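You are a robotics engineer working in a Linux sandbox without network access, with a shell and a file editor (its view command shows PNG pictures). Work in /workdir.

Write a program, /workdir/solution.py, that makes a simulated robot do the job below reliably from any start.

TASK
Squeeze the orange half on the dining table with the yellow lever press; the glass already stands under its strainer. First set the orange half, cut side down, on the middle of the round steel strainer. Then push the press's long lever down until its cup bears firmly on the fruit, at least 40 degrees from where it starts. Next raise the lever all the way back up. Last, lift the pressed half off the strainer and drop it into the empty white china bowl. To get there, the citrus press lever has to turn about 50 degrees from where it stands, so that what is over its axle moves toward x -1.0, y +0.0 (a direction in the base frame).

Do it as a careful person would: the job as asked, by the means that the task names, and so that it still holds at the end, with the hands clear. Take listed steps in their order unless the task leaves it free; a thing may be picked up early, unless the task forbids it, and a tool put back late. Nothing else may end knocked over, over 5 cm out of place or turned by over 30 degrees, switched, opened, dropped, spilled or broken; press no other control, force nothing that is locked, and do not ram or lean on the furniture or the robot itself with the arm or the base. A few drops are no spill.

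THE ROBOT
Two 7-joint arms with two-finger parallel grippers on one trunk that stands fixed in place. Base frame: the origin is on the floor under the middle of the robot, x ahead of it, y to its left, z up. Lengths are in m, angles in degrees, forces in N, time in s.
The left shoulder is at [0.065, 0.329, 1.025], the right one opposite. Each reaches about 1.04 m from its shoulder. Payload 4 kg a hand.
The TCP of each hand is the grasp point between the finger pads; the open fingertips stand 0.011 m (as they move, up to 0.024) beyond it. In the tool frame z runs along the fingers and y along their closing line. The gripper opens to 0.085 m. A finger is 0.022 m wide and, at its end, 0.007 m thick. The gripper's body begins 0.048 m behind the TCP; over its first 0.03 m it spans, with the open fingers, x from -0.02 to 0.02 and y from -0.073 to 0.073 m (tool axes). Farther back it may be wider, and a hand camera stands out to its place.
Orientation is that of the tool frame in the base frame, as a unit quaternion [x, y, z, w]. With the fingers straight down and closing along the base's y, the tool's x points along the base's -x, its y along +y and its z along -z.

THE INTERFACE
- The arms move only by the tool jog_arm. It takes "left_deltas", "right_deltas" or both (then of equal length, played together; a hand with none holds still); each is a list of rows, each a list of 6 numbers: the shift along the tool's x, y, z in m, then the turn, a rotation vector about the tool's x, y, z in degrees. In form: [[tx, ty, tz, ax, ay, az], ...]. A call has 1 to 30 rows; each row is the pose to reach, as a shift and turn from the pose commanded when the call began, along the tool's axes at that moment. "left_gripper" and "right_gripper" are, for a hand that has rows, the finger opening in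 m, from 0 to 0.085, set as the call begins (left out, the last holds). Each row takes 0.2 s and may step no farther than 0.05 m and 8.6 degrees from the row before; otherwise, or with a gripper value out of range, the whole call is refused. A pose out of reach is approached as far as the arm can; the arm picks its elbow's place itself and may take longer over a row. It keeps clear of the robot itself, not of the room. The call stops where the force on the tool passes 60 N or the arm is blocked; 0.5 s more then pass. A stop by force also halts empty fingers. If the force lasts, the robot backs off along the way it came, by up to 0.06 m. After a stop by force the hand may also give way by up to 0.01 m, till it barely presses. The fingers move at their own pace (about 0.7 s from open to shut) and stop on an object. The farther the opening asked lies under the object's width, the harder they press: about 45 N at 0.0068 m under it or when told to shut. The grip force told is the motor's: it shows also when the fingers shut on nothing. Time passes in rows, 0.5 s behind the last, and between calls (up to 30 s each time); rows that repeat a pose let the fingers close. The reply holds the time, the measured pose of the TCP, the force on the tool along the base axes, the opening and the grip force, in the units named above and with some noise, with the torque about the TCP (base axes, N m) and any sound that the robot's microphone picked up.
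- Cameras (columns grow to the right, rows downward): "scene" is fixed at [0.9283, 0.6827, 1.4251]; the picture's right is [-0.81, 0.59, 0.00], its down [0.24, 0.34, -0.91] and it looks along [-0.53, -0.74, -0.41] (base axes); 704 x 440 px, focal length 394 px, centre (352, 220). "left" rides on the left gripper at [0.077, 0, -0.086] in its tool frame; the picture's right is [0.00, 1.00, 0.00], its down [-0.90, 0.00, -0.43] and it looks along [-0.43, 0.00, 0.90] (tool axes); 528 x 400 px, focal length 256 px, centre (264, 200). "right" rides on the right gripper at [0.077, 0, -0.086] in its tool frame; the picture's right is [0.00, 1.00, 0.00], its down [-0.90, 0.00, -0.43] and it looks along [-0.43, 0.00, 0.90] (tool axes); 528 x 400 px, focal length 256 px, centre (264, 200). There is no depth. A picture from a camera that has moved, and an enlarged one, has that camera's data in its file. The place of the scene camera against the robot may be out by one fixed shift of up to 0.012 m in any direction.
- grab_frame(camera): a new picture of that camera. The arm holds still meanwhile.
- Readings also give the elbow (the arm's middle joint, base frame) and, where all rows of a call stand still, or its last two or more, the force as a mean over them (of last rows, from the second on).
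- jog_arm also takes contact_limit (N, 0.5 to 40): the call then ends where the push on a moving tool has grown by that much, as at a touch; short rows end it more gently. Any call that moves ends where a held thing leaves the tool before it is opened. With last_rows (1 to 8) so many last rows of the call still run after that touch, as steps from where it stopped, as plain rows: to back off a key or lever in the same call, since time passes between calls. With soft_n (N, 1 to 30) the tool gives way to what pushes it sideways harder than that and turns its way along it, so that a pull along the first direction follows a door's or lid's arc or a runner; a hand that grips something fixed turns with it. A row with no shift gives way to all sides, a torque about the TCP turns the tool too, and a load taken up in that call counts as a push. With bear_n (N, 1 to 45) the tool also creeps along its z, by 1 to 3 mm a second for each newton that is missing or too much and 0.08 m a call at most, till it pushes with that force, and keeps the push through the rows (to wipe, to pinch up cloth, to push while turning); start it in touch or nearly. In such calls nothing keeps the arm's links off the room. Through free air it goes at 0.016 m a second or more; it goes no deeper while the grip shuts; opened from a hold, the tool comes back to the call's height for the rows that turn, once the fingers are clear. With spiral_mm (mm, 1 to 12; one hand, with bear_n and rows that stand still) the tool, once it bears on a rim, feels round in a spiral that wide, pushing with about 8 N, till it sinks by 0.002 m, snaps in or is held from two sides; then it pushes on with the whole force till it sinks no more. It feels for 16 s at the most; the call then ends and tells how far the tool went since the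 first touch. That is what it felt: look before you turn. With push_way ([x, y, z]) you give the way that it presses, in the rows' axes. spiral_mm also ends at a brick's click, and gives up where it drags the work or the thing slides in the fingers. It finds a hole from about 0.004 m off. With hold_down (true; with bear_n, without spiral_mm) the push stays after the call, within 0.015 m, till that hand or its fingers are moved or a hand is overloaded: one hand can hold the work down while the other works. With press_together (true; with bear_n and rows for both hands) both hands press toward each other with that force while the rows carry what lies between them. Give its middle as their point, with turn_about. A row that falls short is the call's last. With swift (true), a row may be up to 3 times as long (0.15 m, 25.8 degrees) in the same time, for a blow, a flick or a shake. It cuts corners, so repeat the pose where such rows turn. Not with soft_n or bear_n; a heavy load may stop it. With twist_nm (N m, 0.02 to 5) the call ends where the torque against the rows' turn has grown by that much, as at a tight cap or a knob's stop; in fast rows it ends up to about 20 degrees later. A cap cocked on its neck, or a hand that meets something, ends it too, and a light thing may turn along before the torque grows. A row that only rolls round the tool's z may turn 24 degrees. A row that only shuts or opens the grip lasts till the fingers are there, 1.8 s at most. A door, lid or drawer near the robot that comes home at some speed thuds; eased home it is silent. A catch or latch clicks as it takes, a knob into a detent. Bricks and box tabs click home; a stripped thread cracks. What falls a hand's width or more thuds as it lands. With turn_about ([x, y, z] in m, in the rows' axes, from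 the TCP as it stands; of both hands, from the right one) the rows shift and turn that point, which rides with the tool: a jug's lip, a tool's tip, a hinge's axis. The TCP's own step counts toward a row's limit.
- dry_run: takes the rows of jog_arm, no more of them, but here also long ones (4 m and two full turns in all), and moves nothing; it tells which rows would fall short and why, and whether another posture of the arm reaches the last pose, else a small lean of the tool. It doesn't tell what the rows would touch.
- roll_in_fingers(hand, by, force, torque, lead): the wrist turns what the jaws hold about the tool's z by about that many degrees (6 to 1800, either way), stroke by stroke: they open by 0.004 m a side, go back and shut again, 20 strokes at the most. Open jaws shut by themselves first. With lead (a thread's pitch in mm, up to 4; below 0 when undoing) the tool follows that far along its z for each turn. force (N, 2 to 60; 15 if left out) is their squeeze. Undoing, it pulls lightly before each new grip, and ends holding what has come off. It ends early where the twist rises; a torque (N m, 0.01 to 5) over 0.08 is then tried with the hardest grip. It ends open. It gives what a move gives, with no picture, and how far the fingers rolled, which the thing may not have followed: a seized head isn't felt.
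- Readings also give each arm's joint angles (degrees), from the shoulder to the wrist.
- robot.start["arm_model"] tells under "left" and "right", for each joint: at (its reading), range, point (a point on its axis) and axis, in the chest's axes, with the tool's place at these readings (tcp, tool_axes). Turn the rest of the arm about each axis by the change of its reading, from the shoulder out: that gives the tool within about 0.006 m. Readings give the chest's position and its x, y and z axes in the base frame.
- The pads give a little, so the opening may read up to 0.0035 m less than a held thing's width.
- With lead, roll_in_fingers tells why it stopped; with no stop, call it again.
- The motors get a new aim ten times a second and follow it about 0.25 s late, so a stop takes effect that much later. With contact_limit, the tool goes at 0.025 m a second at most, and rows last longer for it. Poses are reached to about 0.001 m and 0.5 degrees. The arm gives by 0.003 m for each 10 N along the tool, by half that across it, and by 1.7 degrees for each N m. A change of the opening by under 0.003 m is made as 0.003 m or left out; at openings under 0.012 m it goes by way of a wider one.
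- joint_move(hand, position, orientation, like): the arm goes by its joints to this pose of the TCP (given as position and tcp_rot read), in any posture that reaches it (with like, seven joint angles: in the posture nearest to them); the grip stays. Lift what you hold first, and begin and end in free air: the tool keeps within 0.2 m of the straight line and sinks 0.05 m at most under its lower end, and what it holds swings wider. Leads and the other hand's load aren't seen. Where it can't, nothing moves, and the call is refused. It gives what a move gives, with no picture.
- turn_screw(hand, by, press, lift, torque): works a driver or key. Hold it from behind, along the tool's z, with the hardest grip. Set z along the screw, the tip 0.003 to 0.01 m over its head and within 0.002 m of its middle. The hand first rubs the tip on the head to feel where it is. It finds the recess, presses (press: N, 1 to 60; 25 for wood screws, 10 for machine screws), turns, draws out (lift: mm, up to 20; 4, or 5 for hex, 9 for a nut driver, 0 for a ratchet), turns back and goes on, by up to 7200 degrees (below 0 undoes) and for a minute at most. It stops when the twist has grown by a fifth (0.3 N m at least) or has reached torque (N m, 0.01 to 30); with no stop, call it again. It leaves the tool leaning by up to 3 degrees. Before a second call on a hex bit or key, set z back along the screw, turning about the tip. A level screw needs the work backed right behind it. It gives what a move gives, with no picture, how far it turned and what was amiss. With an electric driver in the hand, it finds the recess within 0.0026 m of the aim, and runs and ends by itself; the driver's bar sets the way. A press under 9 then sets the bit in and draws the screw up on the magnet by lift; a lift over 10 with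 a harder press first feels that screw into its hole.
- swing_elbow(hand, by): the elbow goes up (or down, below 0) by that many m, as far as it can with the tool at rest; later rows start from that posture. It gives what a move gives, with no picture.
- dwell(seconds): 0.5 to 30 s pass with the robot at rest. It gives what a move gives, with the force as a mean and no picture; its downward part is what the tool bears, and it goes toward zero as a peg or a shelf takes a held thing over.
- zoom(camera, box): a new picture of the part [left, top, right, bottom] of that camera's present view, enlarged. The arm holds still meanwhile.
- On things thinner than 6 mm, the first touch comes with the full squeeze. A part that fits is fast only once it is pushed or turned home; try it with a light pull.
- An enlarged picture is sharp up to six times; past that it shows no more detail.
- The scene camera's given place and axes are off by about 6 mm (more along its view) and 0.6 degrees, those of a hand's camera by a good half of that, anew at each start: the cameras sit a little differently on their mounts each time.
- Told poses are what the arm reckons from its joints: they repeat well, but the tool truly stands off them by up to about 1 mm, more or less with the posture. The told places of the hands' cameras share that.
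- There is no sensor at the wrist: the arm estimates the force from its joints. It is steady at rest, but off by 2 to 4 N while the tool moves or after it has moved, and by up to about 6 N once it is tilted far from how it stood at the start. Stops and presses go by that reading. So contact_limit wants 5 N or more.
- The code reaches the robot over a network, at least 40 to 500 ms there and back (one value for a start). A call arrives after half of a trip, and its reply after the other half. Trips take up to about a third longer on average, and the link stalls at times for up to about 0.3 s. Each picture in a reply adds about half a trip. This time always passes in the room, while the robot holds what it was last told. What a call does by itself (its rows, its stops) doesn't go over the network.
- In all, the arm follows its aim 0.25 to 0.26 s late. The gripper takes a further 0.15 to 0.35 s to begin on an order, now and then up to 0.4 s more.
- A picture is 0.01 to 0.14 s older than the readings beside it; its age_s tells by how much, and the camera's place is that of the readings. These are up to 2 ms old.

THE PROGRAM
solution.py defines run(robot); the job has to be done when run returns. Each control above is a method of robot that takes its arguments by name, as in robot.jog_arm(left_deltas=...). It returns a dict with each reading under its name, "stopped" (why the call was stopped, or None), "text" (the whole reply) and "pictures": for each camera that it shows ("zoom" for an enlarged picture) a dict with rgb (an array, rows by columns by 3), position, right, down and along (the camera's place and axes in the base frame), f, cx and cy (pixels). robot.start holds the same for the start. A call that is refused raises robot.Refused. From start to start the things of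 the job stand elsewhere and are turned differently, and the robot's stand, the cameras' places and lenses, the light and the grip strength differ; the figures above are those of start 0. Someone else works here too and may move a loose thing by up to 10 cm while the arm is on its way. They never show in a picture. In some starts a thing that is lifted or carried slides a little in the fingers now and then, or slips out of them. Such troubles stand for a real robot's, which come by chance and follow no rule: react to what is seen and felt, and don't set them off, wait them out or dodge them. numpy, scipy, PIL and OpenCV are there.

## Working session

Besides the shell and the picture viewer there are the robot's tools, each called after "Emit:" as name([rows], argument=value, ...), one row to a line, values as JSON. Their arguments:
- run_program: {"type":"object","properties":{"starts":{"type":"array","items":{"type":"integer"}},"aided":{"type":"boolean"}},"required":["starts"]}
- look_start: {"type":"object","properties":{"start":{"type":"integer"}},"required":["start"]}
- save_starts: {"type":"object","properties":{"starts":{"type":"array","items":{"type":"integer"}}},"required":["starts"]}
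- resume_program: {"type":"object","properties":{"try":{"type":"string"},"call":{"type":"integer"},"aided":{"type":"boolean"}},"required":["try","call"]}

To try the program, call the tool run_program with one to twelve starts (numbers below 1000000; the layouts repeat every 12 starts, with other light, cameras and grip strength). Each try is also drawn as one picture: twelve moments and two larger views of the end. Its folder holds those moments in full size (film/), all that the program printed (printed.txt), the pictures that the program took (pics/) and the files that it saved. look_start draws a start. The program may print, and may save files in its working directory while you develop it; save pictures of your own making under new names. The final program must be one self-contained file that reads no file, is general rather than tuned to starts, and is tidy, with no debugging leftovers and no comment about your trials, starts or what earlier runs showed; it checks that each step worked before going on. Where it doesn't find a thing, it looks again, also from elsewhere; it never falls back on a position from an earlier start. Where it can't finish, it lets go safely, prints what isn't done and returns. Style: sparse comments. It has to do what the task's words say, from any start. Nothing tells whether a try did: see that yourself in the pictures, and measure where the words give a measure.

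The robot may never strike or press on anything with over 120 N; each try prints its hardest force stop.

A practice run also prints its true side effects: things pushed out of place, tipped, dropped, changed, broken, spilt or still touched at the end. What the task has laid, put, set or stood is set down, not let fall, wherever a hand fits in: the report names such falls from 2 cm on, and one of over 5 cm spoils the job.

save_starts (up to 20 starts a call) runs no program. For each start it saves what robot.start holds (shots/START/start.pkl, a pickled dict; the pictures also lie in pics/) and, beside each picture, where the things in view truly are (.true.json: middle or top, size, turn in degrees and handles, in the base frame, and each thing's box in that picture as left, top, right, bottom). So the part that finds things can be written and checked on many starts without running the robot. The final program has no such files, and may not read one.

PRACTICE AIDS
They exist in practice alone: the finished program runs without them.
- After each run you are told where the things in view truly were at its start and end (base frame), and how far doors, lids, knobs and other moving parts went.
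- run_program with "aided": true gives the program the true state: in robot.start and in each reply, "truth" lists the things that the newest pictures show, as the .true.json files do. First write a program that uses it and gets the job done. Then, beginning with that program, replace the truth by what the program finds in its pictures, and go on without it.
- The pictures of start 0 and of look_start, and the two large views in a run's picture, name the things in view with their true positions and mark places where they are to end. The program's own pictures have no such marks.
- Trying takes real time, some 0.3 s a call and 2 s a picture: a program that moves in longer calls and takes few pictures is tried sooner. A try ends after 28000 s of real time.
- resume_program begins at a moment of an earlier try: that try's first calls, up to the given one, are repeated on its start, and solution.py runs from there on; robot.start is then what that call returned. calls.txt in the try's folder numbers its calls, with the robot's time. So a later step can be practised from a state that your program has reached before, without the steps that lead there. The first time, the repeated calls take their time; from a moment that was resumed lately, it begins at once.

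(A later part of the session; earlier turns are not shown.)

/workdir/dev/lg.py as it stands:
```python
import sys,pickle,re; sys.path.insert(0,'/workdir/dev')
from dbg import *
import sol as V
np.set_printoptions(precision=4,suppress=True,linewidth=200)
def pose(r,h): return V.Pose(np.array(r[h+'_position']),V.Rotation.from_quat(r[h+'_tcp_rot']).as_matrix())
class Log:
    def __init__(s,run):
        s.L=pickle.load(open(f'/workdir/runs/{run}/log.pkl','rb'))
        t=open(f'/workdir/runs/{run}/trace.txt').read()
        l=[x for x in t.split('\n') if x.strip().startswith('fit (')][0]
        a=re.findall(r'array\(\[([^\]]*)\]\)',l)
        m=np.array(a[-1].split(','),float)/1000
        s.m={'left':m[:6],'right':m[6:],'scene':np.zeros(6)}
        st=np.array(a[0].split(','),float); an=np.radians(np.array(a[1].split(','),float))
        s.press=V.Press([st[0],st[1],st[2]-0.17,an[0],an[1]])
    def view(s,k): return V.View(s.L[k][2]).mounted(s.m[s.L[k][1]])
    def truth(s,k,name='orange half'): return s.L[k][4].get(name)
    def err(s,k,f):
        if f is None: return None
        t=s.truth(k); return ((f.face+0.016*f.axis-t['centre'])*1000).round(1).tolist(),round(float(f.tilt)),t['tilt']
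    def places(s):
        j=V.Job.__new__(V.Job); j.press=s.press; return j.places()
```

```bash
cd /workdir && cat dev/s2_job.py
```

```text
# ---------------------------------------------------------------- hands

OPEN, ASTRIDE = 0.085, 0.081  # finger openings
FRUIT_WIDTH = 0.063  # in the fingers
ELBOW_OUT = [-85, 47, -140, 113, 48, 82, 138]  # joint angles that leave room for the whole job
GRASP_TILT = 45
FINGER_GAP = 0.03  # between the lever's handle and either open finger
LEVER_GIVE = np.radians(0.11)  # how far the arm lags on the lever for each newton


class Trouble(Exception):
    """The job can't go on."""


class Pose(namedtuple("Pose", "position axes")):
    def place(self, points):
        return self.position + np.asarray(points) @ self.axes.T

    def moved(self, shift):
        return Pose(self.position + shift, self.axes)

    def backed(self, distance):
        return self.moved(-distance * self.axes[:, 2])

    def row(self, goal):
        """Shift and turn to the goal, along this pose's axes."""
        rotvec = Rotation.from_matrix(self.axes.T @ goal.axes).as_rotvec(degrees=True)
        return np.concatenate([(goal.position - self.position) @ self.axes, rotvec])

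    def gap(self, goal):
        """Distance and angle to the goal."""
        return np.linalg.norm(self.row(goal).reshape(2, 3), axis=1)

    def path(self, goals, step=0.03):
        poses, here = [], self
        for goal in goals:
            row, count = here.row(goal), max(1, int(np.ceil(max(here.gap(goal) / [step, 7]))))
            poses += [Pose(here.place(part[:3]), here.axes @ turn(np.radians(part[3:])))
                      for part in np.linspace(0, row, count + 1)[1:]]
            here = goal
        return poses


def pointing(yaw, tilt):
    """Tool axes with the fingers tilted from straight down toward the heading `yaw`, camera underneath."""
    return Rotation.from_euler("ZY", [yaw, 180 - tilt], degrees=True).as_matrix()


def finger_reach(opening):
    """How far the fingertips stand beyond the TCP; they advance as they close."""
    return np.sqrt(0.0571 ** 2 - (opening / 2 - 0.0049) ** 2) - 0.032


def tip_at(point, axes, opening):
    """The pose that puts the pads' corners on the camera's side at the point."""
    return Pose(point - axes @ [0.011, 0, finger_reach(opening)], axes)


def pinch_pose(face, axes, floor):
    """The pose that pinches the fruit across its rim, with the fingertips just clear of the floor."""
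    pose = Pose(face - (finger_reach(FRUIT_WIDTH) - 0.015) * axes[:, 2], axes)
    lowest = tip_at(face * [1, 1, 0] + (floor + 0.0015) * Z, axes, FRUIT_WIDTH).position[2]
    return pose.moved(max(0, lowest - pose.position[2]) * Z)


def clearance(poses, opening, obstacles, laden=False):
    """Least distance from the hand, taken as a set of balls, to the obstacles' points."""
    balls = [(0, 0, z, 0.047) for z in np.arange(-0.1, -0.32, -0.05)] + [(0, 0, 0.01, FRUIT_RADIUS)] * bool(laden)
    for side in (-1, 1):
        balls += [(x, side * (opening / 2 + 0.0035), finger_reach(opening) - 0.005, 0.006) for x in (-0.006, 0.006)]
        balls += [(0, side * (opening / 2 + 0.004), -0.004, 0.011), (0, side * (opening / 2 + 0.008), -0.024, 0.015),
                  (0, side * 0.052, -0.06, 0.022), (0.077, side * 0.022, -0.086, 0.016)]
    balls = np.array(balls)
    return (obstacles.query([pose.place(balls[:, :3]) for pose in poses])[0] - balls[:, 3]).min()


class Link:
    """The robot with its latest readings."""

    def __init__(self, robot):
        self.robot, self.readings = robot, dict(robot.start)

    def call(self, control, **arguments):
        reply = getattr(self.robot, control)(**arguments)
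        self.readings.update(reply)
        return reply


class Hand:
    def __init__(self, link, name):
        self.link, self.name = link, name
        self.shoulder = np.array(link.readings["chest position"]) + [0.065, 0.329 if name == "left" else -0.329, 0]
        self.mount = np.zeros(6)
        self.aim = self.pose

    def reading(self, key):
        return np.array(self.link.readings[f"{self.name}_{key}"])

    @property
    def pose(self):
        return Pose(self.reading("position"), Rotation.from_quat(self.reading("tcp_rot")).as_matrix())

    @property
    def opening(self):
        return float(self.reading("gripper_width"))

    def look(self):
        return View(self.link.call("grab_frame", camera=self.name)["pictures"][self.name]).mounted(self.mount)

    def rows(self, poses):
        return {f"{self.name}_deltas": [self.aim.row(pose).tolist() for pose in poses]}

    def play(self, poses, loaded=False, opening=None, **options):
        """Run through the poses; False if stopped. Under load the commanded pose stays ahead of the measured one."""
        if opening is not None:
            options[f"{self.name}_gripper"] = opening
        while poses:
            poses = self.aim.path(poses[:1], 0.04) + poses[1:]
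            part, poses = poses[:30], poses[30:]
            stopped = self.link.call("jog_arm", **self.rows(part), **options)["stopped"]
            distance, angle = self.pose.gap(part[-1])
            followed = not stopped and distance < (0.04 if loaded else 0.02) and angle < 15
            self.aim = part[-1] if followed and loaded else self.pose
            if not followed:
                return False
        return True

    def go(self, *goals, step=0.03, **options):
        """Move through the goals; True once the last one is reached."""
        for _ in range(3):
            if not self.play(self.aim.path(goals, step) + [goals[-1]], **options):
                return False
            distance, angle = self.pose.gap(goals[-1])
            if distance < 0.002 and angle < 1.5:
                return True
            goals = goals[-1:]
        return distance < 0.005 and angle < 3

    def feel(self, goal, force=7):
        """Move slowly toward the goal, stopping at a touch; returns the distance that is left."""
        self.play(self.aim.path([goal], 0.004), contact_limit=force)
        return self.pose.gap(goal)[0]

    def grip(self, opening):
        self.play([self.aim] * 4, loaded=True, opening=opening)

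    def reaches(self, *goals):
        return "fall short" not in self.link.robot.dry_run(**self.rows(goals))["text"]

    def lift_elbow(self, height):
        rise = height - self.reading("elbow")[2]
        if rise > 0.02:
            self.link.call("swing_elbow", hand=self.name, by=float(rise))

    def go_elbow_out(self, goal):
        self.link.call("joint_move", hand=self.name, position=goal.position.tolist(),
                       orientation=Rotation.from_matrix(goal.axes).as_quat().tolist(), like=ELBOW_OUT)
        self.aim = self.pose


# ---------------------------------------------------------------- the job

STEPS = ("set the orange half on the strainer", "push the lever down", "raise the lever",
         "put the pressed half into the bowl")


class Job:
    def __init__(self, robot):
        self.link = Link(robot)
        self.hands = [Hand(self.link, name) for name in ("left", "right")]
        self.carrier, self.worker = self.hands
        self.side = 1  # the carrier's side of the press
        self.press = self.bowl = self.fruit = self.lever_top = None
        self.held = None  # the carried fruit in the tool's frame
        self.failed_grasps = []
        self.lever_way = 0
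        self.steps_done = 0

    def do(self):
        self.survey()
        for _ in range(2):
            self.load()
            self.squeeze()
            self.search()
            if self.centred(0.015):
                return self.unload()
            self.steps_done = 0
        raise Trouble("the orange half was not under the cup")

    # Looking

    def calibrate(self, hand):
        view = View(self.link.robot.start["pictures"][hand.name])
        for tilt in (15, 30, 45):
            strips = finger_strips(hand.pose)
            mount = fit_mount(view, strips)
            if mount is not None:
                hand.mount = mount
                return view, strips
            hand.grip(OPEN)
            hand.go(Pose(hand.pose.position, pointing(0, tilt)))
            view = hand.look()
        return view, {}

    def survey(self):
        """Find the press, fruit and bowl, and refine both cameras' mounts on the press."""
        fingers = [self.calibrate(hand) for hand in self.hands]
        homes = [hand.pose.position for hand in self.hands]
        for inward, yaw, tilt in ((0.05, 15, 30), (0.15, 0, 40), (0, -20, 25)):
            for hand, home, side in zip(self.hands, homes, (1, -1)):
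                hand.go_elbow_out(Pose(home - side * inward * Y, pointing(-side * yaw, tilt)))
            views = [hand.look() for hand in self.hands]
            self.press = find_press(views)
            if self.press:
                break
        else:
            raise Trouble("the press was not found")

        self.fruit = find_fruit(views, self.places())
        for view in views[::-1]:
            self.note_bowl(view)
        landmark = self.fruit.face if self.fruit else self.bowl
        if landmark is not None and self.press.local(landmark)[1] < 0:
            self.side, (self.worker, self.carrier) = -1, self.hands

        self.travel(self.worker, self.watch_pose())
        shots = [*zip(self.hands, views), (self.worker, self.worker.look())]

        def scene(p):
            mounts, parts = dict(zip(self.hands, p[5:].reshape(2, 6))), Press(p[:5]).parts()
            return ([(view.mounted(mounts[hand]), strips) for hand, (view, strips) in zip(self.hands, fingers)]
                    + [(view.mounted(mounts[hand]), parts) for hand, view in shots])

        guess = np.concatenate([self.press.pose] + [hand.mount for hand in self.hands])
        p, seen = fit(scene, guess, [0.01, 0.01, 0.01, 0.05, 0.05] + [0.005] * 12, (6, 4, 3, 3))
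        if seen["base"] > 0.5:
            self.press = Press(p[:5])
            for hand, mount in zip(self.hands, p[5:].reshape(2, 6)):
                hand.mount = mount
        self.lever_top = self.press.elevation

    def note_bowl(self, view):
        bowl = find_bowl(view, self.press.table)
        if bowl is not None:
            self.bowl = bowl
        return bowl is not None

    def measure_press(self, *hands):
        """Measure the press and its lever afresh, as the first hand reckons them; returns the hands' views."""
        for least in (0.45, 0.35, 0.25):
            views, fits = [hand.look() for hand in hands], []
            for elevation in [self.press.elevation, *np.radians(np.arange(0, 61, 5))]:
                guess = Press([*self.press.pose[:4], elevation])
                press, seen = fit_press(views, guess, [0.01, 0.01, 0.004, 0.05, 0.05], (12, 8, 6, 4, 3))
                fits.append((seen["rod"] + seen["handle"] + seen["cup"], seen["base"], press))
                if fits[0][0] > 1.2 and fits[0][1] > 0.5:
                    break
            _, base_seen, press = max(fits, key=lambda f: f[0] + f[1])
            if base_seen > least:
                self.press = press
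                return views
            self.travel(self.carrier, self.lookouts()[0])
            self.press = find_press([hand.look() for hand in hands]) or self.press
            self.travel(self.worker, self.watch_pose())
            self.travel(self.carrier, self.front_pose())
        raise Trouble("the press can't be made out")

    def places(self):
        """Where the fruit could rest: on the table, the base plate or the strainer."""
        spots = grid(np.arange(0.3, 1.05, 0.007), np.arange(-0.7, 0.7, 0.007), 0).reshape(-1, 3)
        spots[:, 2] = self.press.floor(spots)
        beside_glass = np.linalg.norm((spots - self.press.origin)[:, :2], axis=1) > 0.06
        return np.vstack([spots[beside_glass], patch(self.press.strainer, 0.028, 0.004).reshape(-1, 3)])

    def search(self):
        """Find the fruit from where the hands are, or else from one lookout after another."""
        watched, views = self.worker.look(), []
        for pose in [None, *self.lookouts()]:
            if pose and not self.travel(self.carrier, pose):
                continue
            views = [self.carrier.look(), *views[:1]]
            self.fruit = (self.note_bowl(views[0]) and find_in_bowl(views[0], self.bowl)
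                          or find_fruit([*views, watched], self.places()))
            if self.fruit:
                return
        raise Trouble("the orange half was not found")

    def on_strainer(self):
        return self.fruit.face[2] > self.press.strainer[2] - 0.04

    def centred(self, within):
        offset = np.linalg.norm(self.press.local(self.fruit.face)[:2])
        return self.on_strainer() and self.fruit.tilt < 20 and offset < within

    def in_bowl(self):
        return self.bowl is not None and np.linalg.norm((self.fruit.face - self.bowl)[:2]) < BOWL_RADIUS - 0.03

    # Poses and routes

    def heading(self, yaw=0):
        return np.degrees(self.press.yaw) + self.side * yaw

    def by_press(self, x, y, z):
        return self.press.place([x, self.side * y, z])

    def by_bowl(self, x, z):
        return self.bowl + self.press.axes @ [x, 0, z]

    def lookouts(self):
        return [Pose(self.by_press(x, y, z), pointing(self.heading(yaw), tilt)) for x, y, z, yaw, tilt in (
            (-0.26, 0.18, 0.32, -10, 25), (-0.26, 0.02, 0.30, -10, 20), (-0.24, 0.40, 0.32, 0, 25),
            (-0.05, 0.25, 0.34, -25, 15))]

    def front_pose(self):
        pose = pinch_pose(self.press.strainer, pointing(self.heading(), GRASP_TILT), self.press.strainer[2])
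        return pose.backed(0.08).moved(-0.06 * self.press.axes[:, 0])

    def watch_pose(self):
        """The worker waits beside the press, with all of it in its camera's view."""
        z = self.press.axes @ unit(np.array([0.4, self.side, -0.1]))
        x = self.side * unit(np.cross(Z, z))
        return Pose(self.by_press(-0.12, -0.24, 0.24), np.column_stack([x, np.cross(z, x), z]))

    def handle_pose(self, elevation):
        along, up = (self.press.axes @ v for v in Press.lever_axes(elevation))
        y, z = self.side * up, unit(self.side * self.press.axes[:, 1] - 0.27 * along)
        position = self.press.place(PIVOT) + HANDLE_GRIP * along + self.lever_way * FINGER_GAP * up
        return Pose(position + 0.005 * z, np.column_stack([np.cross(y, z), y, z]))

    def obstacles(self, *more, above=-np.inf):
        points = [self.press.surface(), *more]
        if self.bowl is not None:
            points.append(lathe(self.bowl, Z, [(0, 0.06), (0.05, 0.085), (BOWL_HEIGHT + 0.004, 0.101)], 4))
        points = np.vstack(points)
        return cKDTree(points[points[:, 2] > above])

    def travel(self, hand, goal):
        """Go to the goal, straight if that is clear, else over or in front of what is in the way."""
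        here, obstacles, laden = hand.aim, self.obstacles(), hand is self.carrier and self.carrying()

        def room(poses):
            return clearance(poses, hand.opening, obstacles, laden)

        def to_front(pose):
            return pose.moved(min(0, -0.15 - self.press.local(pose.position)[0]) * self.press.axes[:, 0])
< truncated lines 348-384 >
...asp_way(axes)
            room = clearance(near.path([grasp], 0.015), ASTRIDE, obstacles)
            _, slant, along = self.fruit.axis @ axes
            cost = (abs(yaw) / 300 + (GRASP_TILT - tilt) / 80 + 1.5 * abs(slant) + self.failed_grasps.count(option)
                    + (0.004 / max(room + 0.002, 0.001)) ** 2 + along * (self.fruit.tilt > 90))
            if room > -0.002:
                options.append((cost, option, near, grasp))
        for _, option, near, grasp in sorted(options):
            if self.carrier.reaches(near, grasp, grasp.moved(0.03 * unit(self.carrier.shoulder - grasp.position))):
                return option
        raise Trouble("the orange half is out of reach")

    def confirm_fruit(self):
        """Measure the fruit from close by; False where it no longer lies where it was."""
        views = [hand.look() for hand in (self.carrier, self.worker)[:1 + self.on_strainer()]]
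        if self.in_bowl():
            fruit = find_in_bowl(views[0], self.bowl)
        else:
            fruit, seen = fit_fruit(views, self.fruit, FLAT if self.fruit.tilt < 8 else (0.004, 0.002, 0.05))
            fruit = fruit if max(seen) > 0.45 else None
        if fruit is None or np.linalg.norm(fruit.face - self.fruit.face) > 0.015:
            return False
        self.fruit = fruit
        return True

    def pinch(self):
        """Close on the fruit in steps, since the full grip can crush it."""
        hand, limit, step = self.carrier, 32 if len(self.failed_grasps) < 3 else 37, 0.003
        for opening in 0.059 - step * np.arange(4):
            hand.grip(float(opening))
            if hand.reading("grasp_force") * (1 + step / max(hand.opening - opening, step)) > limit:
                return

    def pick(self):
        """Take the fruit up; False where it has moved or isn't caught."""
        hand = self.carrier
        if self.bowl is None and not self.look_for_bowl([pose.position for pose in self.lookouts()]):
            raise Trouble("the bowl was not found")
        yaw, tilt = option = self.choose_grasp()
        axes = pointing(self.heading(yaw), tilt)
        self.failed_grasps.append(option)
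        if not self.travel(hand, self.grasp_way(axes)[0]):
            return False
        if not self.confirm_fruit():
            self.failed_grasps.pop()
            return False
        near, grasp = self.grasp_way(axes)
        self.held = Fruit((self.fruit.face - grasp.position) @ axes, self.fruit.axis @ axes)
        hand.go(Pose(0.6 * near.position + 0.4 * grasp.position, axes), opening=ASTRIDE)
        if hand.feel(grasp) < 0.008:
            self.pinch()
        if not self.carrying():
            hand.grip(ASTRIDE)
        hand.go(hand.aim.moved(0.006 * Z), near, step=0.012)
        if self.carrying():
            self.failed_grasps = []
        return self.carrying()

    def held_fruit(self, views):
        """Where the fruit sits in the carrier's fingers."""
        tool = self.carrier.pose
        guess = Fruit(tool.place(self.held.face), tool.axes @ self.held.axis)
        dent = max(0, 1 - (self.carrier.opening + 0.003) / (2 * FRUIT_RADIUS))
        fruit, seen = fit_fruit(views, guess, HELD, np.eye(3) - dent * np.outer(tool.axes[:, 1], tool.axes[:, 1]))
        return fruit if max(seen) > 0.4 else guess

    def lower(self, rest, depth):
        """Feel the held fruit down, to `depth` under where it should come to rest at most; True once it is there."""
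        for force in (5, 7, 9):
            if self.carrier.feel(rest.moved(-depth * Z), force) < 1.5 * depth or not self.carrying():
                return True
        return self.carrier.pose.gap(rest)[0] < 0.025

    def set_on_strainer(self):
        hand = self.carrier
        if not (self.travel(hand, self.front_pose()) and self.carrying()):
            return
        views = self.measure_press(hand, self.worker)
        for close in (False, True):
            fruit = self.held_fruit(views)
            rest = hand.pose.moved(self.press.strainer - fruit.face + (fruit.face[2] - fruit.foot) * Z)
            rest = Pose(rest.position, pointing(self.heading(), GRASP_TILT))
            if not (hand.go(rest.moved(0.008 * Z) if close else rest.backed(0.05), step=0.012) and self.carrying()):
                return
            if not close:
                views = [hand.look(), self.worker.look()]
        if self.lower(rest, 0.005):
            hand.grip(ASTRIDE)
        hand.go(hand.aim.moved(0.002 * Z), rest.backed(0.06), step=0.012)
        self.travel(hand, self.front_pose())

    def set_on_plate(self):
        """Set the held fruit on the front of the base plate, cut side down if the hand can turn that far.

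        Otherwise it is left on its peel, leaning so that the next grasp can turn it over.
        """
        hand, spot = self.carrier, self.by_press(-0.09, 0, BASE_TOP)
        upright = [pointing(self.heading(), tilt) for tilt in range(0, GRASP_TILT + 1, 5)]
        inverted = pointing(self.heading(180), -80)
        axes = max([*upright, inverted], key=lambda a: a[2] @ self.held.axis)
        if axes[2] @ self.held.axis < 0.47:
            axes = max(upright, key=lambda a: -(Z + 0.4 * self.press.axes[:, 0]) @ a @ self.held.axis)
        fruit = Fruit(spot, axes @ self.held.axis).resting_on(spot)
        rest = pinch_pose(fruit.face, axes, spot[2])
        over = Pose(self.by_press(-0.12, 0, 0.12), pointing(self.heading(), GRASP_TILT))
        if not self.travel(hand, over):
            return
        roll = -np.sign(hand.reading("joint angles")[-1]) * np.pi / 2 * (axes is inverted)
        way = [Pose(over.position, over.axes @ turn(roll * Z)), Pose(over.position, axes)]
        if self.carrying() and hand.go(*way, rest.moved(0.012 * Z), step=0.02) and self.lower(rest, 0.008):
            hand.grip(OPEN)
            hand.go(hand.aim.moved(0.003 * Z), rest.backed(0.04).moved(0.02 * Z), step=0.012)
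        hand.go(Pose(over.position, hand.aim.axes), way[0], over)
        self.travel(hand, self.lookouts()[1])

    def look_for_bowl(self, positions):
        """Look from each position at several tilts, since the fingers hide part of the view."""
        for position, tilt in product(positions, (25, 42, 8)):
            self.travel(self.carrier, Pose(position, pointing(self.heading(), tilt)))
            if self.note_bowl(self.carrier.look()):
                return True
        return False

    def bowl_way(self):
        """The pose over the bowl, leaning no more than the reach demands, and how low the rim then lets it go."""
        for tilt, x, height in ((12, -0.015, 0.036), (22, -0.03, 0.055), (32, -0.05, 0.074)):
            axes = pointing(self.heading(), tilt)
            if self.carrier.reaches(Pose(self.by_bowl(0.015, 0.16), axes)):
                break
        return Pose(self.by_bowl(x, 0.16), axes), height

    def set_in_bowl(self):
        hand = self.carrier
        if self.on_strainer():
            self.travel(hand, self.front_pose())
        for _ in range(3):
            over, height = self.bowl_way()
            if not (self.carrying() and self.travel(hand, over) and self.carrying()):
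                return
            bowl = find_bowl(hand.look(), self.press.table, least=0.5)
            if bowl is not None and np.linalg.norm(bowl - self.bowl) < 0.02:
                break
            if not self.look_for_bowl([self.by_bowl(-0.06, 0.22)]):
                self.bowl = None
                return
        else:
            return
        self.bowl = bowl
        floor = Pose(bowl, over.axes)
        if hand.go(floor.moved(0.095 * Z), step=0.02) and self.lower(floor.moved(height * Z), 0.014):
            hand.grip(OPEN)
        hand.go(floor.moved(0.16 * Z), step=0.02)
        self.travel(hand, Pose(self.by_bowl(-0.07, 0.28), over.axes))

    def empty_hand(self):
        if self.carrying():
            self.set_on_plate()
        if self.carrying():
            raise Trouble("the orange half can't be set down")
        if self.carrier.opening < ASTRIDE - 0.003:
            self.carrier.grip(OPEN)

    def load(self):
        if not self.fruit:
            self.search()
        for _ in range(12):
            if self.centred(0.007):
                self.steps_done = 1
                return
            if self.pick() and self.held_cut_side_down():
                self.set_on_strainer()
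            self.empty_hand()
            self.search()
        raise Trouble("the orange half would not stay on the strainer's middle")

    def unload(self):
        for _ in range(12):
            if self.in_bowl():
                self.steps_done = 4
                return
            if self.pick():
                self.set_in_bowl()
            self.empty_hand()
            self.search()
        raise Trouble("the pressed half could not be brought to the bowl")

    # Working the lever

    def steady_press(self):
        """Bear down on the base plate's front, since a stiff lever would tip the press."""
        hand = self.carrier
        lowered_lever = self.press.place(np.vstack(self.press.lever(0, 12)))
        obstacles = self.obstacles(lowered_lever, above=self.press.table + 0.03)
        options = [tip_at(self.by_press(-0.125, y, BASE_TOP), pointing(self.heading(yaw), tilt), 0)
                   for y, yaw, tilt in ((0.045, -40, 32), (0.04, -25, 40), (0.025, -15, 45))]
        rest = max(options, key=lambda pose: min(0.02, clearance([pose, pose.backed(0.1)], 0, obstacles)))
        self.travel(hand, rest.backed(0.15))
        hand.grip(0)
        hand.go(rest.moved(0.012 * Z))
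        hand.feel(rest.moved(-0.008 * Z))
        self.bear_down()

    def bear_down(self):
        hand = self.carrier
        for _ in range(4):
            missing = 28 - hand.reading("force")[2]
            if abs(missing) < 5:
                break
            hand.play(hand.aim.path([hand.aim.moved(-0.0003 * missing * Z)], 0.003), loaded=True)

    def lever_state(self, pose=None):
        """The lever's elevation by the worker's place, and how hard it resists the finger that bears on it."""
        x, _, z = self.press.local((pose or self.worker.pose).position) - PIVOT
        elevation = np.arctan2(z, -x) - self.lever_way * np.arctan(FINGER_GAP / HANDLE_GRIP)
        up = self.press.axes @ Press.lever_axes(elevation)[1]
        return elevation, -self.lever_way * self.worker.reading("force") @ up

    def straddle_handle(self):
        hand = self.worker
        if not self.travel(hand, self.handle_pose(self.press.elevation).backed(0.11)):
            return False
        press, seen = fit_press([hand.look()], self.press, [0.003, 0.003, 0.001, 0.01, 0.02])
        if seen["handle"] > 0.3:
            self.press = press
        astride = self.handle_pose(self.press.elevation)
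        return hand.go(astride.backed(0.05)) and hand.feel(astride) < 0.005

    def engage(self, way):
        """Bring the finger to the handle that moves it down (-1) or up (1), or free both (0)."""
        elevation, self.lever_way = self.lever_state()[0], way
        self.worker.play(self.worker.aim.path([self.handle_pose(elevation)], 0.008), loaded=True)

    def swing(self, elevation):
        """Lead the handle along its arc. A stop unloads both hands, so the carrier has to bear down anew."""
        hand = self.worker
        for _ in range(3):
            start = self.lever_state(hand.aim)[0]
            arc = np.linspace(start, elevation, int(abs(elevation - start) / np.radians(1.8)) + 2)[1:]
            if hand.play(hand.aim.path([self.handle_pose(e) for e in arc]), loaded=True):
                return True
            if self.carrier.reading("force")[2] < 12:
                self.carrier.aim = self.carrier.pose
            self.bear_down()
        return False

    def nudge(self, angle):
        return self.swing(self.lever_state(self.worker.aim)[0] + angle)

    def push_down(self):
        """Lower the lever till its cup bears firmly on the fruit, and hold it there."""
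        self.engage(-1)
        if not self.swing(self.lever_top - np.radians(42)):
            return False
        elevation, friction = self.lever_state()
        force, wanted = friction, min(friction + 28, 46)
        for _ in range(20):
            if force > wanted - 3 or elevation < -np.radians(5) or not self.nudge(-LEVER_GIVE * (wanted - force)):
                break
            elevation, force = self.lever_state()
        self.link.call("dwell", seconds=2.5)
        elevation, force = self.lever_state()
        return self.lever_top - elevation > np.radians(45) and force > min(friction + 12, 38)

    def raise_lever(self):
        """Lift the lever to its stop. With the elbow above the handle, the wrist's joints share the load."""
        self.engage(1)
        for elevation in self.lever_top - np.radians([42, 25, 8]):
            self.worker.lift_elbow(self.worker.pose.position[2] + 0.06)
            if elevation > self.lever_state()[0] and not self.swing(elevation):
                return
        friction = self.lever_state()[1]
        for _ in range(8):
            elevation, force = self.lever_state()
            missing = self.lever_top + np.radians(1) - elevation
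            if missing < np.radians(0.3) or force > friction + 8 or not self.nudge(missing):
                return

    def release_press(self):
        worker, carrier = self.worker, self.carrier
        if self.lever_way:
            self.engage(0)
        worker.go(worker.pose.backed(0.11), step=0.02)
        carrier.go(carrier.pose.moved(0.012 * Z), step=0.005)
        carrier.go(carrier.pose.backed(0.14))
        carrier.grip(OPEN)
        self.travel(worker, self.watch_pose())
        self.travel(carrier, self.front_pose())

    def squeeze(self):
        """Work the lever down and up, till the push was firm and the cameras see the lever back at its top."""
        for slack in np.radians([1, 1.2, 1.8, 2.4, 3]):
            self.measure_press(self.worker, self.carrier)
            if self.steps_done == 2 and self.press.elevation > self.lever_top - slack:
                self.steps_done = 3
                return
            self.steady_press()
            if self.straddle_handle():
                if self.steps_done == 1 and self.push_down():
                    self.steps_done = 2
                self.raise_lever()
            self.release_press()
        raise Trouble("the lever could not be worked")

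    def let_go(self):
        """Set down what is carried and take both hands off the press."""
        if self.press is None:
            return
        if self.carrying():
            self.set_on_plate()
        elif self.carrier.opening < 0.01:
            self.release_press()


def run(robot):
    job = Job(robot)
    try:
        job.do()
    except (Trouble, robot.Refused) as problem:
        with suppress(robot.Refused):
            job.let_go()
        print(f"Stopped: {problem}. Not done: {'; '.join(STEPS[job.steps_done:])}.")
```

```bash
cd /workdir && sed -n 340,392p dev/s2_job.py; cat dev/t13.py
```

```text
        """Go to the goal, straight if that is clear, else over or in front of what is in the way."""
        here, obstacles, laden = hand.aim, self.obstacles(), hand is self.carrier and self.carrying()

        def room(poses):
            return clearance(poses, hand.opening, obstacles, laden)

        def to_front(pose):
            return pose.moved(min(0, -0.15 - self.press.local(pose.position)[0]) * self.press.axes[:, 0])

        high = max(here.position[2], goal.position[2], self.press.table + 0.16)
        lifted = [pose.moved((high - pose.position[2]) * Z) for pose in (here, goal)]
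        fronts = [to_front(pose) for pose in lifted]
        routes = [[goal], [*lifted, goal], [lifted[0], *fronts, lifted[1], goal], [*fronts, goal],
                  [here.backed(0.08), *fronts, goal], [here.backed(0.08), *fronts, goal.backed(0.06), goal]]
        least, enough = min(0.003, room([here]) - 0.002), min(0.025, room([here, goal]) - 0.002)
        rooms = [room(here.path(route, 0.015)) for route in routes]
        for free, route in sorted(zip(rooms, routes), key=lambda option: -min(enough, option[0])):
            if free >= least and (len(route) == 1 or hand.reaches(*route[:-1])):
                return hand.go(*route, step=0.025 if laden else 0.03)
        return False

    # Handling the fruit

    def carrying(self):
        return 0.05 < self.carrier.opening < 0.078 and self.carrier.reading("grasp_force") > 3

    def held_cut_side_down(self):
        """Whether the carried fruit is level once the hand points in under the cup."""
        return Fruit(ORIGIN, pointing(0, GRASP_TILT) @ self.held.axis).tilt < 8

    def grasp_way(self, axes):
        """A pose to look from, and the grasp on the lying fruit."""
        levels = self.press.table + np.array([0, BASE_TOP, STRAINER_TOP])
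        level = levels[abs(levels - self.fruit.foot).argmin()]
        floor = np.clip(self.fruit.face[2], level - 0.002, level + 0.002) if self.fruit.tilt < 8 else level
        grasp = pinch_pose(self.fruit.face, axes, floor)
        return grasp.backed(0.06) if self.on_strainer() else grasp.moved(0.05 * Z), grasp

    def choose_grasp(self):
        """The best heading and tilt for a grasp that is clear of other things and in reach."""
        obstacles, options = self.obstacles(above=self.fruit.foot + 0.004), []
        for option in product(range(-90, 76, 15), (GRASP_TILT, 25, 5)):
            yaw, tilt = option
            axes = pointing(self.heading(yaw), tilt)
            near, grasp = self.grasp_way(axes)
            room = clearance(near.path([grasp], 0.015), ASTRIDE, obstacles)
            _, slant, along = self.fruit.axis @ axes
            cost = (abs(yaw) / 300 + (GRASP_TILT - tilt) / 80 + 1.5 * abs(slant) + self.failed_grasps.count(option)
                    + (0.004 / max(room + 0.002, 0.001)) ** 2 + along * (self.fruit.tilt > 90))
            if room > -0.002:
                options.append((cost, option, near, grasp))
        for _, option, near, grasp in sorted(options):
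            if self.carrier.reaches(near, grasp, grasp.moved(0.03 * unit(self.carrier.shoulder - grasp.position))):
from lg import *
import glob,os,sys,time
from multiprocessing import Pool
runs=[os.path.basename(d) for d in sorted(glob.glob('/workdir/runs/0[2-9]*')) if os.path.exists(d+'/log.pkl')]
if len(sys.argv)>1: runs=[r for r in runs if r>=sys.argv[1]]
def one(r):
    G=Log(r); out=[]; prev=[]
    for k,e in enumerate(G.L):
        if not e[0].startswith('search'): continue
        if e[1]=='right': w=G.view(k); prev=[]; continue
        prev=[G.view(k),*prev[:1]]; t=G.truth(k); b=G.truth(k,'china bowl')
        if np.linalg.norm(np.array(t['centre'])-b['centre'])<0.06: continue
        t0=time.process_time(); f=V.find_fruit([*prev,w],G.places()); e=G.err(k,f)
        out.append((r,k,e,t['centre'],t['tilt'],round(time.process_time()-t0,1)))
    return out
if __name__=='__main__':
    R=sum(Pool(2).map(one,runs),[])
    print(len(R),'none',sum(x[2] is None for x in R),'time',max(x[-1] for x in R))
    print('NONE',[(x[0][:3]+x[0][9:],x[1]) for x in R if x[2] is None])
    for x in R:
        if x[2] and (max(map(abs,x[2][0]))>5 or abs(x[2][1]-x[2][2])>10): print(x)
```

Emit:
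run_program(starts=[53,59,3])

```text
start 53: the program ran to its end; ended at 187 s after 88 calls; force stops 0; side effects: none; picture: runs/034_start53/film.png
truly, at the start (base frame, m): orange half middle [0.505, 0.124, 0.806], turned -107.0 degrees; citrus press strainer top [0.68, -0.07, 0.96], turned -90.0 degrees; citrus press lever middle [0.691, -0.07, 1.131], turned to 0.5 degrees (shut 0.0, open 60.0); china bowl middle [0.665, 0.21, 0.829], turned -180.0 degrees; china lid middle [0.65, 0.46, 0.84], turned -180.0 degrees
truly, at the end (base frame, m): orange half middle [0.652, 0.206, 0.809], turned -111.0 degrees; citrus press strainer top [0.68, -0.07, 0.96], turned -90.0 degrees; citrus press lever middle [0.691, -0.07, 1.131], turned to 0.5 degrees (shut 0.0, open 60.0); china bowl middle [0.661, 0.208, 0.829], turned 180.0 degrees; juice glass middle [0.68, -0.07, 0.858], turned -180.0 degrees; citrus press middle [0.66, -0.07, 0.908], turned -90.0 degrees; china lid middle [0.65, 0.46, 0.84], turned -180.0 degrees; peach middle [0.962, 0.168, 0.918], turned 85.0 degrees; peach middle [0.987, 0.238, 0.917], turned 72.0 degrees; peach middle [1.013, 0.155, 0.968], turned -85.0 degrees
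truly, parts that move: citrus press lever turns from 0 (shut) to 60 (open) degrees: 0.5 at the start, -0 to 60 on the way, 0.5 at the end

start 59: the program ran to its end; ended at 208 s after 118 calls; force stops 0; side effects: none; picture: runs/034_start59/film.png
truly, at the start (base frame, m): orange half middle [0.517, 0.097, 0.806], turned -153.0 degrees; citrus press strainer top [0.68, -0.17, 0.96], turned -90.0 degrees; citrus press lever middle [0.691, -0.17, 1.131], turned to 0.5 degrees (shut 0.0, open 60.0); china bowl middle [0.714, 0.077, 0.829], turned 97.0 degrees; china lid middle [0.65, 0.36, 0.84], turned -180.0 degrees; juice glass middle [0.68, -0.17, 0.858], turned 180.0 degrees
truly, at the end (base frame, m): orange half middle [0.711, 0.072, 0.809], turned -96.0 degrees; citrus press strainer top [0.68, -0.17, 0.96], turned -90.0 degrees; citrus press lever middle [0.691, -0.17, 1.132], turned to 0.2 degrees (shut 0.0, open 60.0); china bowl middle [0.716, 0.077, 0.829], turned 96.0 degrees; juice glass middle [0.68, -0.17, 0.858], turned -180.0 degrees; citrus press middle [0.66, -0.17, 0.908], turned -90.0 degrees; peach middle [0.962, 0.068, 0.918], turned 85.0 degrees; china lid middle [0.65, 0.36, 0.84], turned -180.0 degrees; peach middle [0.987, 0.138, 0.917], turned 72.0 degrees; peach middle [1.013, 0.055, 0.968], turned -85.0 degrees; peach middle [1.013, 0.009, 0.915], turned -40.0 degrees; peach middle [1.038, 0.13, 0.976], turned 62.0 degrees; peach middle [1.036, 0.078, 0.901], turned -49.0 degrees; terracotta bowl middle [1.035, 0.08, 0.902], turned -168.0 degrees
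truly, parts that move: citrus press lever turns from 0 (shut) to 60 (open) degrees: 0.5 at the start, -0 to 60 on the way, 0.2 at the end

start 3: the program ran to its end; ended at 160 s after 93 calls; force stops 0; side effects: none; picture: runs/034_start3/film.png
truly, at the start (base frame, m): orange half middle [0.522, 0.283, 0.806], turned -56.0 degrees; citrus press strainer top [0.68, -0.07, 0.96], turned -90.0 degrees; citrus press lever middle [0.691, -0.07, 1.131], turned to 0.5 degrees (shut 0.0, open 60.0); china bowl middle [0.725, 0.169, 0.829], turned -87.0 degrees; china lid middle [0.65, 0.46, 0.84], turned -180.0 degrees
truly, at the end (base frame, m): orange half middle [0.717, 0.165, 0.81], turned -72.0 degrees; citrus press strainer top [0.68, -0.07, 0.96], turned -90.0 degrees; citrus press lever middle [0.691, -0.07, 1.132], turned to 0.1 degrees (shut 0.0, open 60.0); china bowl middle [0.724, 0.167, 0.829], turned -87.0 degrees; juice glass middle [0.68, -0.07, 0.858], turned -180.0 degrees; citrus press middle [0.66, -0.07, 0.908], turned -90.0 degrees; peach middle [0.962, 0.168, 0.918], turned 85.0 degrees; peach middle [0.987, 0.238, 0.917], turned 72.0 degrees; peach middle [1.013, 0.155, 0.968], turned -85.0 degrees; china lid middle [0.65, 0.46, 0.84], turned -180.0 degrees; peach middle [1.013, 0.109, 0.915], turned -40.0 degrees; peach middle [1.038, 0.23, 0.976], turned 62.0 degrees; peach middle [1.036, 0.178, 0.901], turned -49.0 degrees; terracotta bowl middle [1.035, 0.18, 0.902], turned -168.0 degrees; peach middle [1.058, 0.248, 0.91], turned -156.0 degrees; wooden riser middle [1.035, 0.18, 0.824], turned -180.0 degrees
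truly, parts that move: citrus press lever turns from 0 (shut) to 60 (open) degrees: 0.5 at the start, -0 to 60 on the way, 0.1 at the end
```

```bash
cd /workdir && python dev/story.py 034_start53 034_start59 034_start3 2>&1 | cut -c1-900; cat runs/034_start*/printed.txt
```

```text
034_start53: see(0.501 0.123 0.793 t0) pinch#12:26N set_on_strainer#17 see(0.679 -0.072 0.957 t1) steady_press#30 release_press#59 see(0.679 -0.072 0.957 t0) pinch#76:26N set_in_bowl#82 see(0.647 0.204 0.794 t0)
034_start59: see(0.517 0.098 0.790 t1) pinch#15:20N set_on_strainer#20 see(0.683 -0.167 0.961 t1) steady_press#33 release_press#63 see(0.680 -0.170 0.963 t1) pinch#82:19N LOST#83 none none none see(0.656 -0.169 0.965 t1) short pinch#103:19N set_in_bowl#110 see(0.713 0.072 0.796 t0)
034_start3: see(0.522 0.286 0.788 t0) short pinch#14:27N set_on_strainer#20 see(0.683 -0.069 0.963 t1) steady_press#33 release_press#64 see(0.681 -0.070 0.961 t2) pinch#80:26N set_in_bowl#87 see(0.716 0.166 0.794 t0)
```

View /workdir/runs/034_start53/film.png

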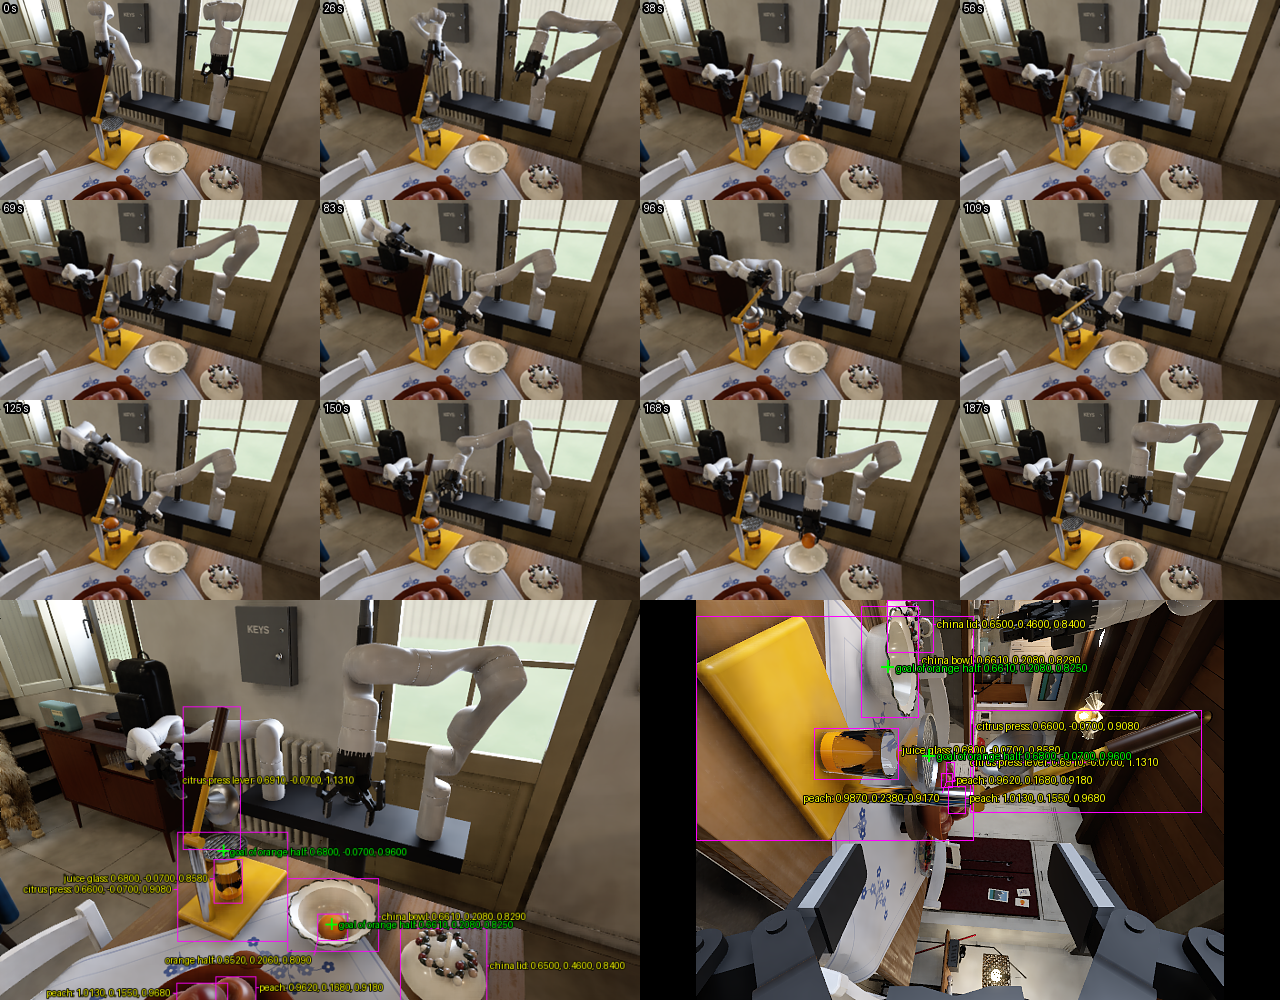

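```bash
cd /workdir && ls runs | tail -20; python dev/story.py 033_start59 | cut -c1-600; cat dev/tr.sh; sed -n 1,200p runs/034_start59/trace.txt | awk 'NR>=0' | grep -nE "^ ?(7[5-9]|8[0-9]|9[0-9]|10[0-9]) |see|none" | cut -c1-260 | head -70
```

```text
031_start3
031_start8
032_start10
032_start3
032_start9
033_start48
033_start49
033_start50
033_start51
033_start52
033_start53
033_start54
033_start55
033_start56
033_start57
033_start58
033_start59
034_start3
034_start53
034_start59
033_start59: see(0.517 0.098 0.790 t0) pinch#15:20N set_on_strainer#20 see(0.679 -0.169 0.961 t1) steady_press#33 release_press#63 see(0.676 -0.171 0.963 t0) pinch#82:19N set_in_bowl#89 see(0.711 0.074 0.797 t0)
# usage: tr.sh RUN pattern [width]
grep -E "$2" /workdir/runs/$1/trace.txt | sed 's/array//g; s/np.float64//g; s/  */ /g; s/ q \[[^]]*\]//' | cut -c1-${3:-170}
112:75    pic 20 left confirm_fruit<pick
113:76    pic 21 right confirm_fruit<pick
115:77 139.4 l pick<wrapped 2 [0.6557, -0.1709, 1.0101] F [-0.6, 0.0, -0.8] w 0.0813 0.1 q [35, 58, -52, 52, 87, 76, 98]   
116:78 141.8 l pick<wrapped 9 [0.6798, -0.1709, 0.9858] F [-0.6, 0.7, 1.4] w 0.0813 0.2 q [35, 61, -51, 49, 88, 73, 99]   
117:79 144.3 l pinch<pick 4 [0.6794, -0.171, 0.9861] F [-1.2, 0.1, -0.3] w 0.066 19.1 q [35, 61, -51, 49, 88, 73, 99]   
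118:80 145.7 l pinch<pick 4 [0.6794, -0.171, 0.9861] F [-1.2, 0.0, -0.3] w 0.066 19.1 q [35, 61, -51, 49, 88, 73, 99]   
119:81 147.1 l pinch<pick 4 [0.6794, -0.171, 0.9861] F [-1.1, -0.1, -0.3] w 0.066 19.6 q [35, 61, -51, 49, 88, 73, 99]   
120:82 148.6 l pinch<pick 4 [0.6794, -0.171, 0.9861] F [-1.2, -0.1, -0.3] w 0.066 19.0 q [35, 61, -51, 49, 88, 73, 99]   
121:83 150.3 l pick<wrapped 7 [0.6373, -0.1714, 1.0279] F [0.4, -1.3, -1.2] w 0.056 0.1 q [36, 56, -53, 53, 87, 77, 97]  stopped in row 7 (left hand): the held thing left the tool; the commanded pose is now the  
122:84 152.4 l empty_hand<unload 4 [0.6374, -0.1714, 1.0281] F [0.5, -1.6, -1.1] w 0.0853 0.0 q [36, 56, -53, 53, 86, 78, 97]   
123:85    pic 22 right search<unload
124:86    pic 23 left search<unload
128:87 157.7 l travel<search 11 [0.4178, 0.0091, 1.1119] F [-0.1, -0.6, 0.2] w 0.0853 0.1 q [-1, 28, -83, 88, 52, 81, 105]   
129:88    pic 24 left search<unload
133:89 162.0 l travel<search 7 [0.4177, -0.1521, 1.0918] F [-0.1, 0.4, 0.0] w 0.0853 0.0 q [34, 44, -67, 58, 59, 94, 105]   
134:90    pic 25 left search<unload
137:91 167.5 l travel<search 14 [0.4383, 0.2294, 1.1117] F [-0.6, -1.2, -0.9] w 0.0853 0.1 q [-56, 31, -115, 104, 50, 78, 115]   
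138:92    pic 26 left search<unload
142:93    dry left hand would fall short: row 1, 2, 3 (row 1: joint 4 at its end (1 is at the shoulder); short by 0.129 m an
143:95 173.4 l travel<pick 15 [0.6347, -0.1293, 1.0278] F [0.0, 0.0, -1.0] w 0.0853 0.1 q [-3, 64, -88, 74, 76, 52, 163]   
144:96    pic 27 left confirm_fruit<pick
145:97    pic 28 right confirm_fruit<pick
147:98 174.8 l pick<wrapped 2 [0.6435, -0.1429, 1.0115] F [-0.3, -0.5, -0.5] w 0.0813 0.1 q [-1, 66, -86, 73, 77, 50, 163]   
148:99 177.2 l pick<wrapped 9 [0.656, -0.1639, 0.9864] F [-0.7, 1.4, 0.0] w 0.0813 0.1 q [3, 68, -84, 70, 79, 48, 164]   
149:100 179.5 l pinch<pick 4 [0.6539, -0.1654, 0.9879] F [-2.4, 0.9, 1.6] w 0.0668 19.6 q [3, 68, -84, 70, 78, 48, 165]   
150:101 180.9 l pinch<pick 4 [0.6539, -0.1654, 0.9879] F [-2.3, 0.9, 1.5] w 0.0668 19.8 q [3, 68, -84, 70, 78, 48, 165]   
151:102 182.3 l pinch<pick 4 [0.6539, -0.1654, 0.9879] F [-2.3, 0.9, 1.5] w 0.0668 19.6 q [3, 68, -84, 70, 78, 48, 165]   
152:103 183.7 l pinch<pick 4 [0.6539, -0.1654, 0.9879] F [-2.4, 0.9, 1.5] w 0.0668 19.4 q [3, 68, -84, 70, 78, 48, 165]   
153:104 186.2 l pick<wrapped 7 [0.6351, -0.1285, 1.0292] F [0.2, 0.1, -1.7] w 0.0625 19.5 q [-3, 64, -88, 74, 75, 52, 164]   
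154:105 188.9 l travel<set_in_bowl 10 [0.5597, -0.1706, 1.0411] F [0.7, -0.4, -0.7] w 0.0625 19.4 q [40, 48, -46, 64, 78, 77, 89]   
155:108 193.3 l travel<set_in_bowl 18 [0.6984, 0.0765, 0.9528] F [-0.5, -1.8, -1.4] w 0.0615 17.1 q [6, 59, -58, 48, 56, 83, 134]   
156:109    pic 29 left set_in_bowl<wrapped
```

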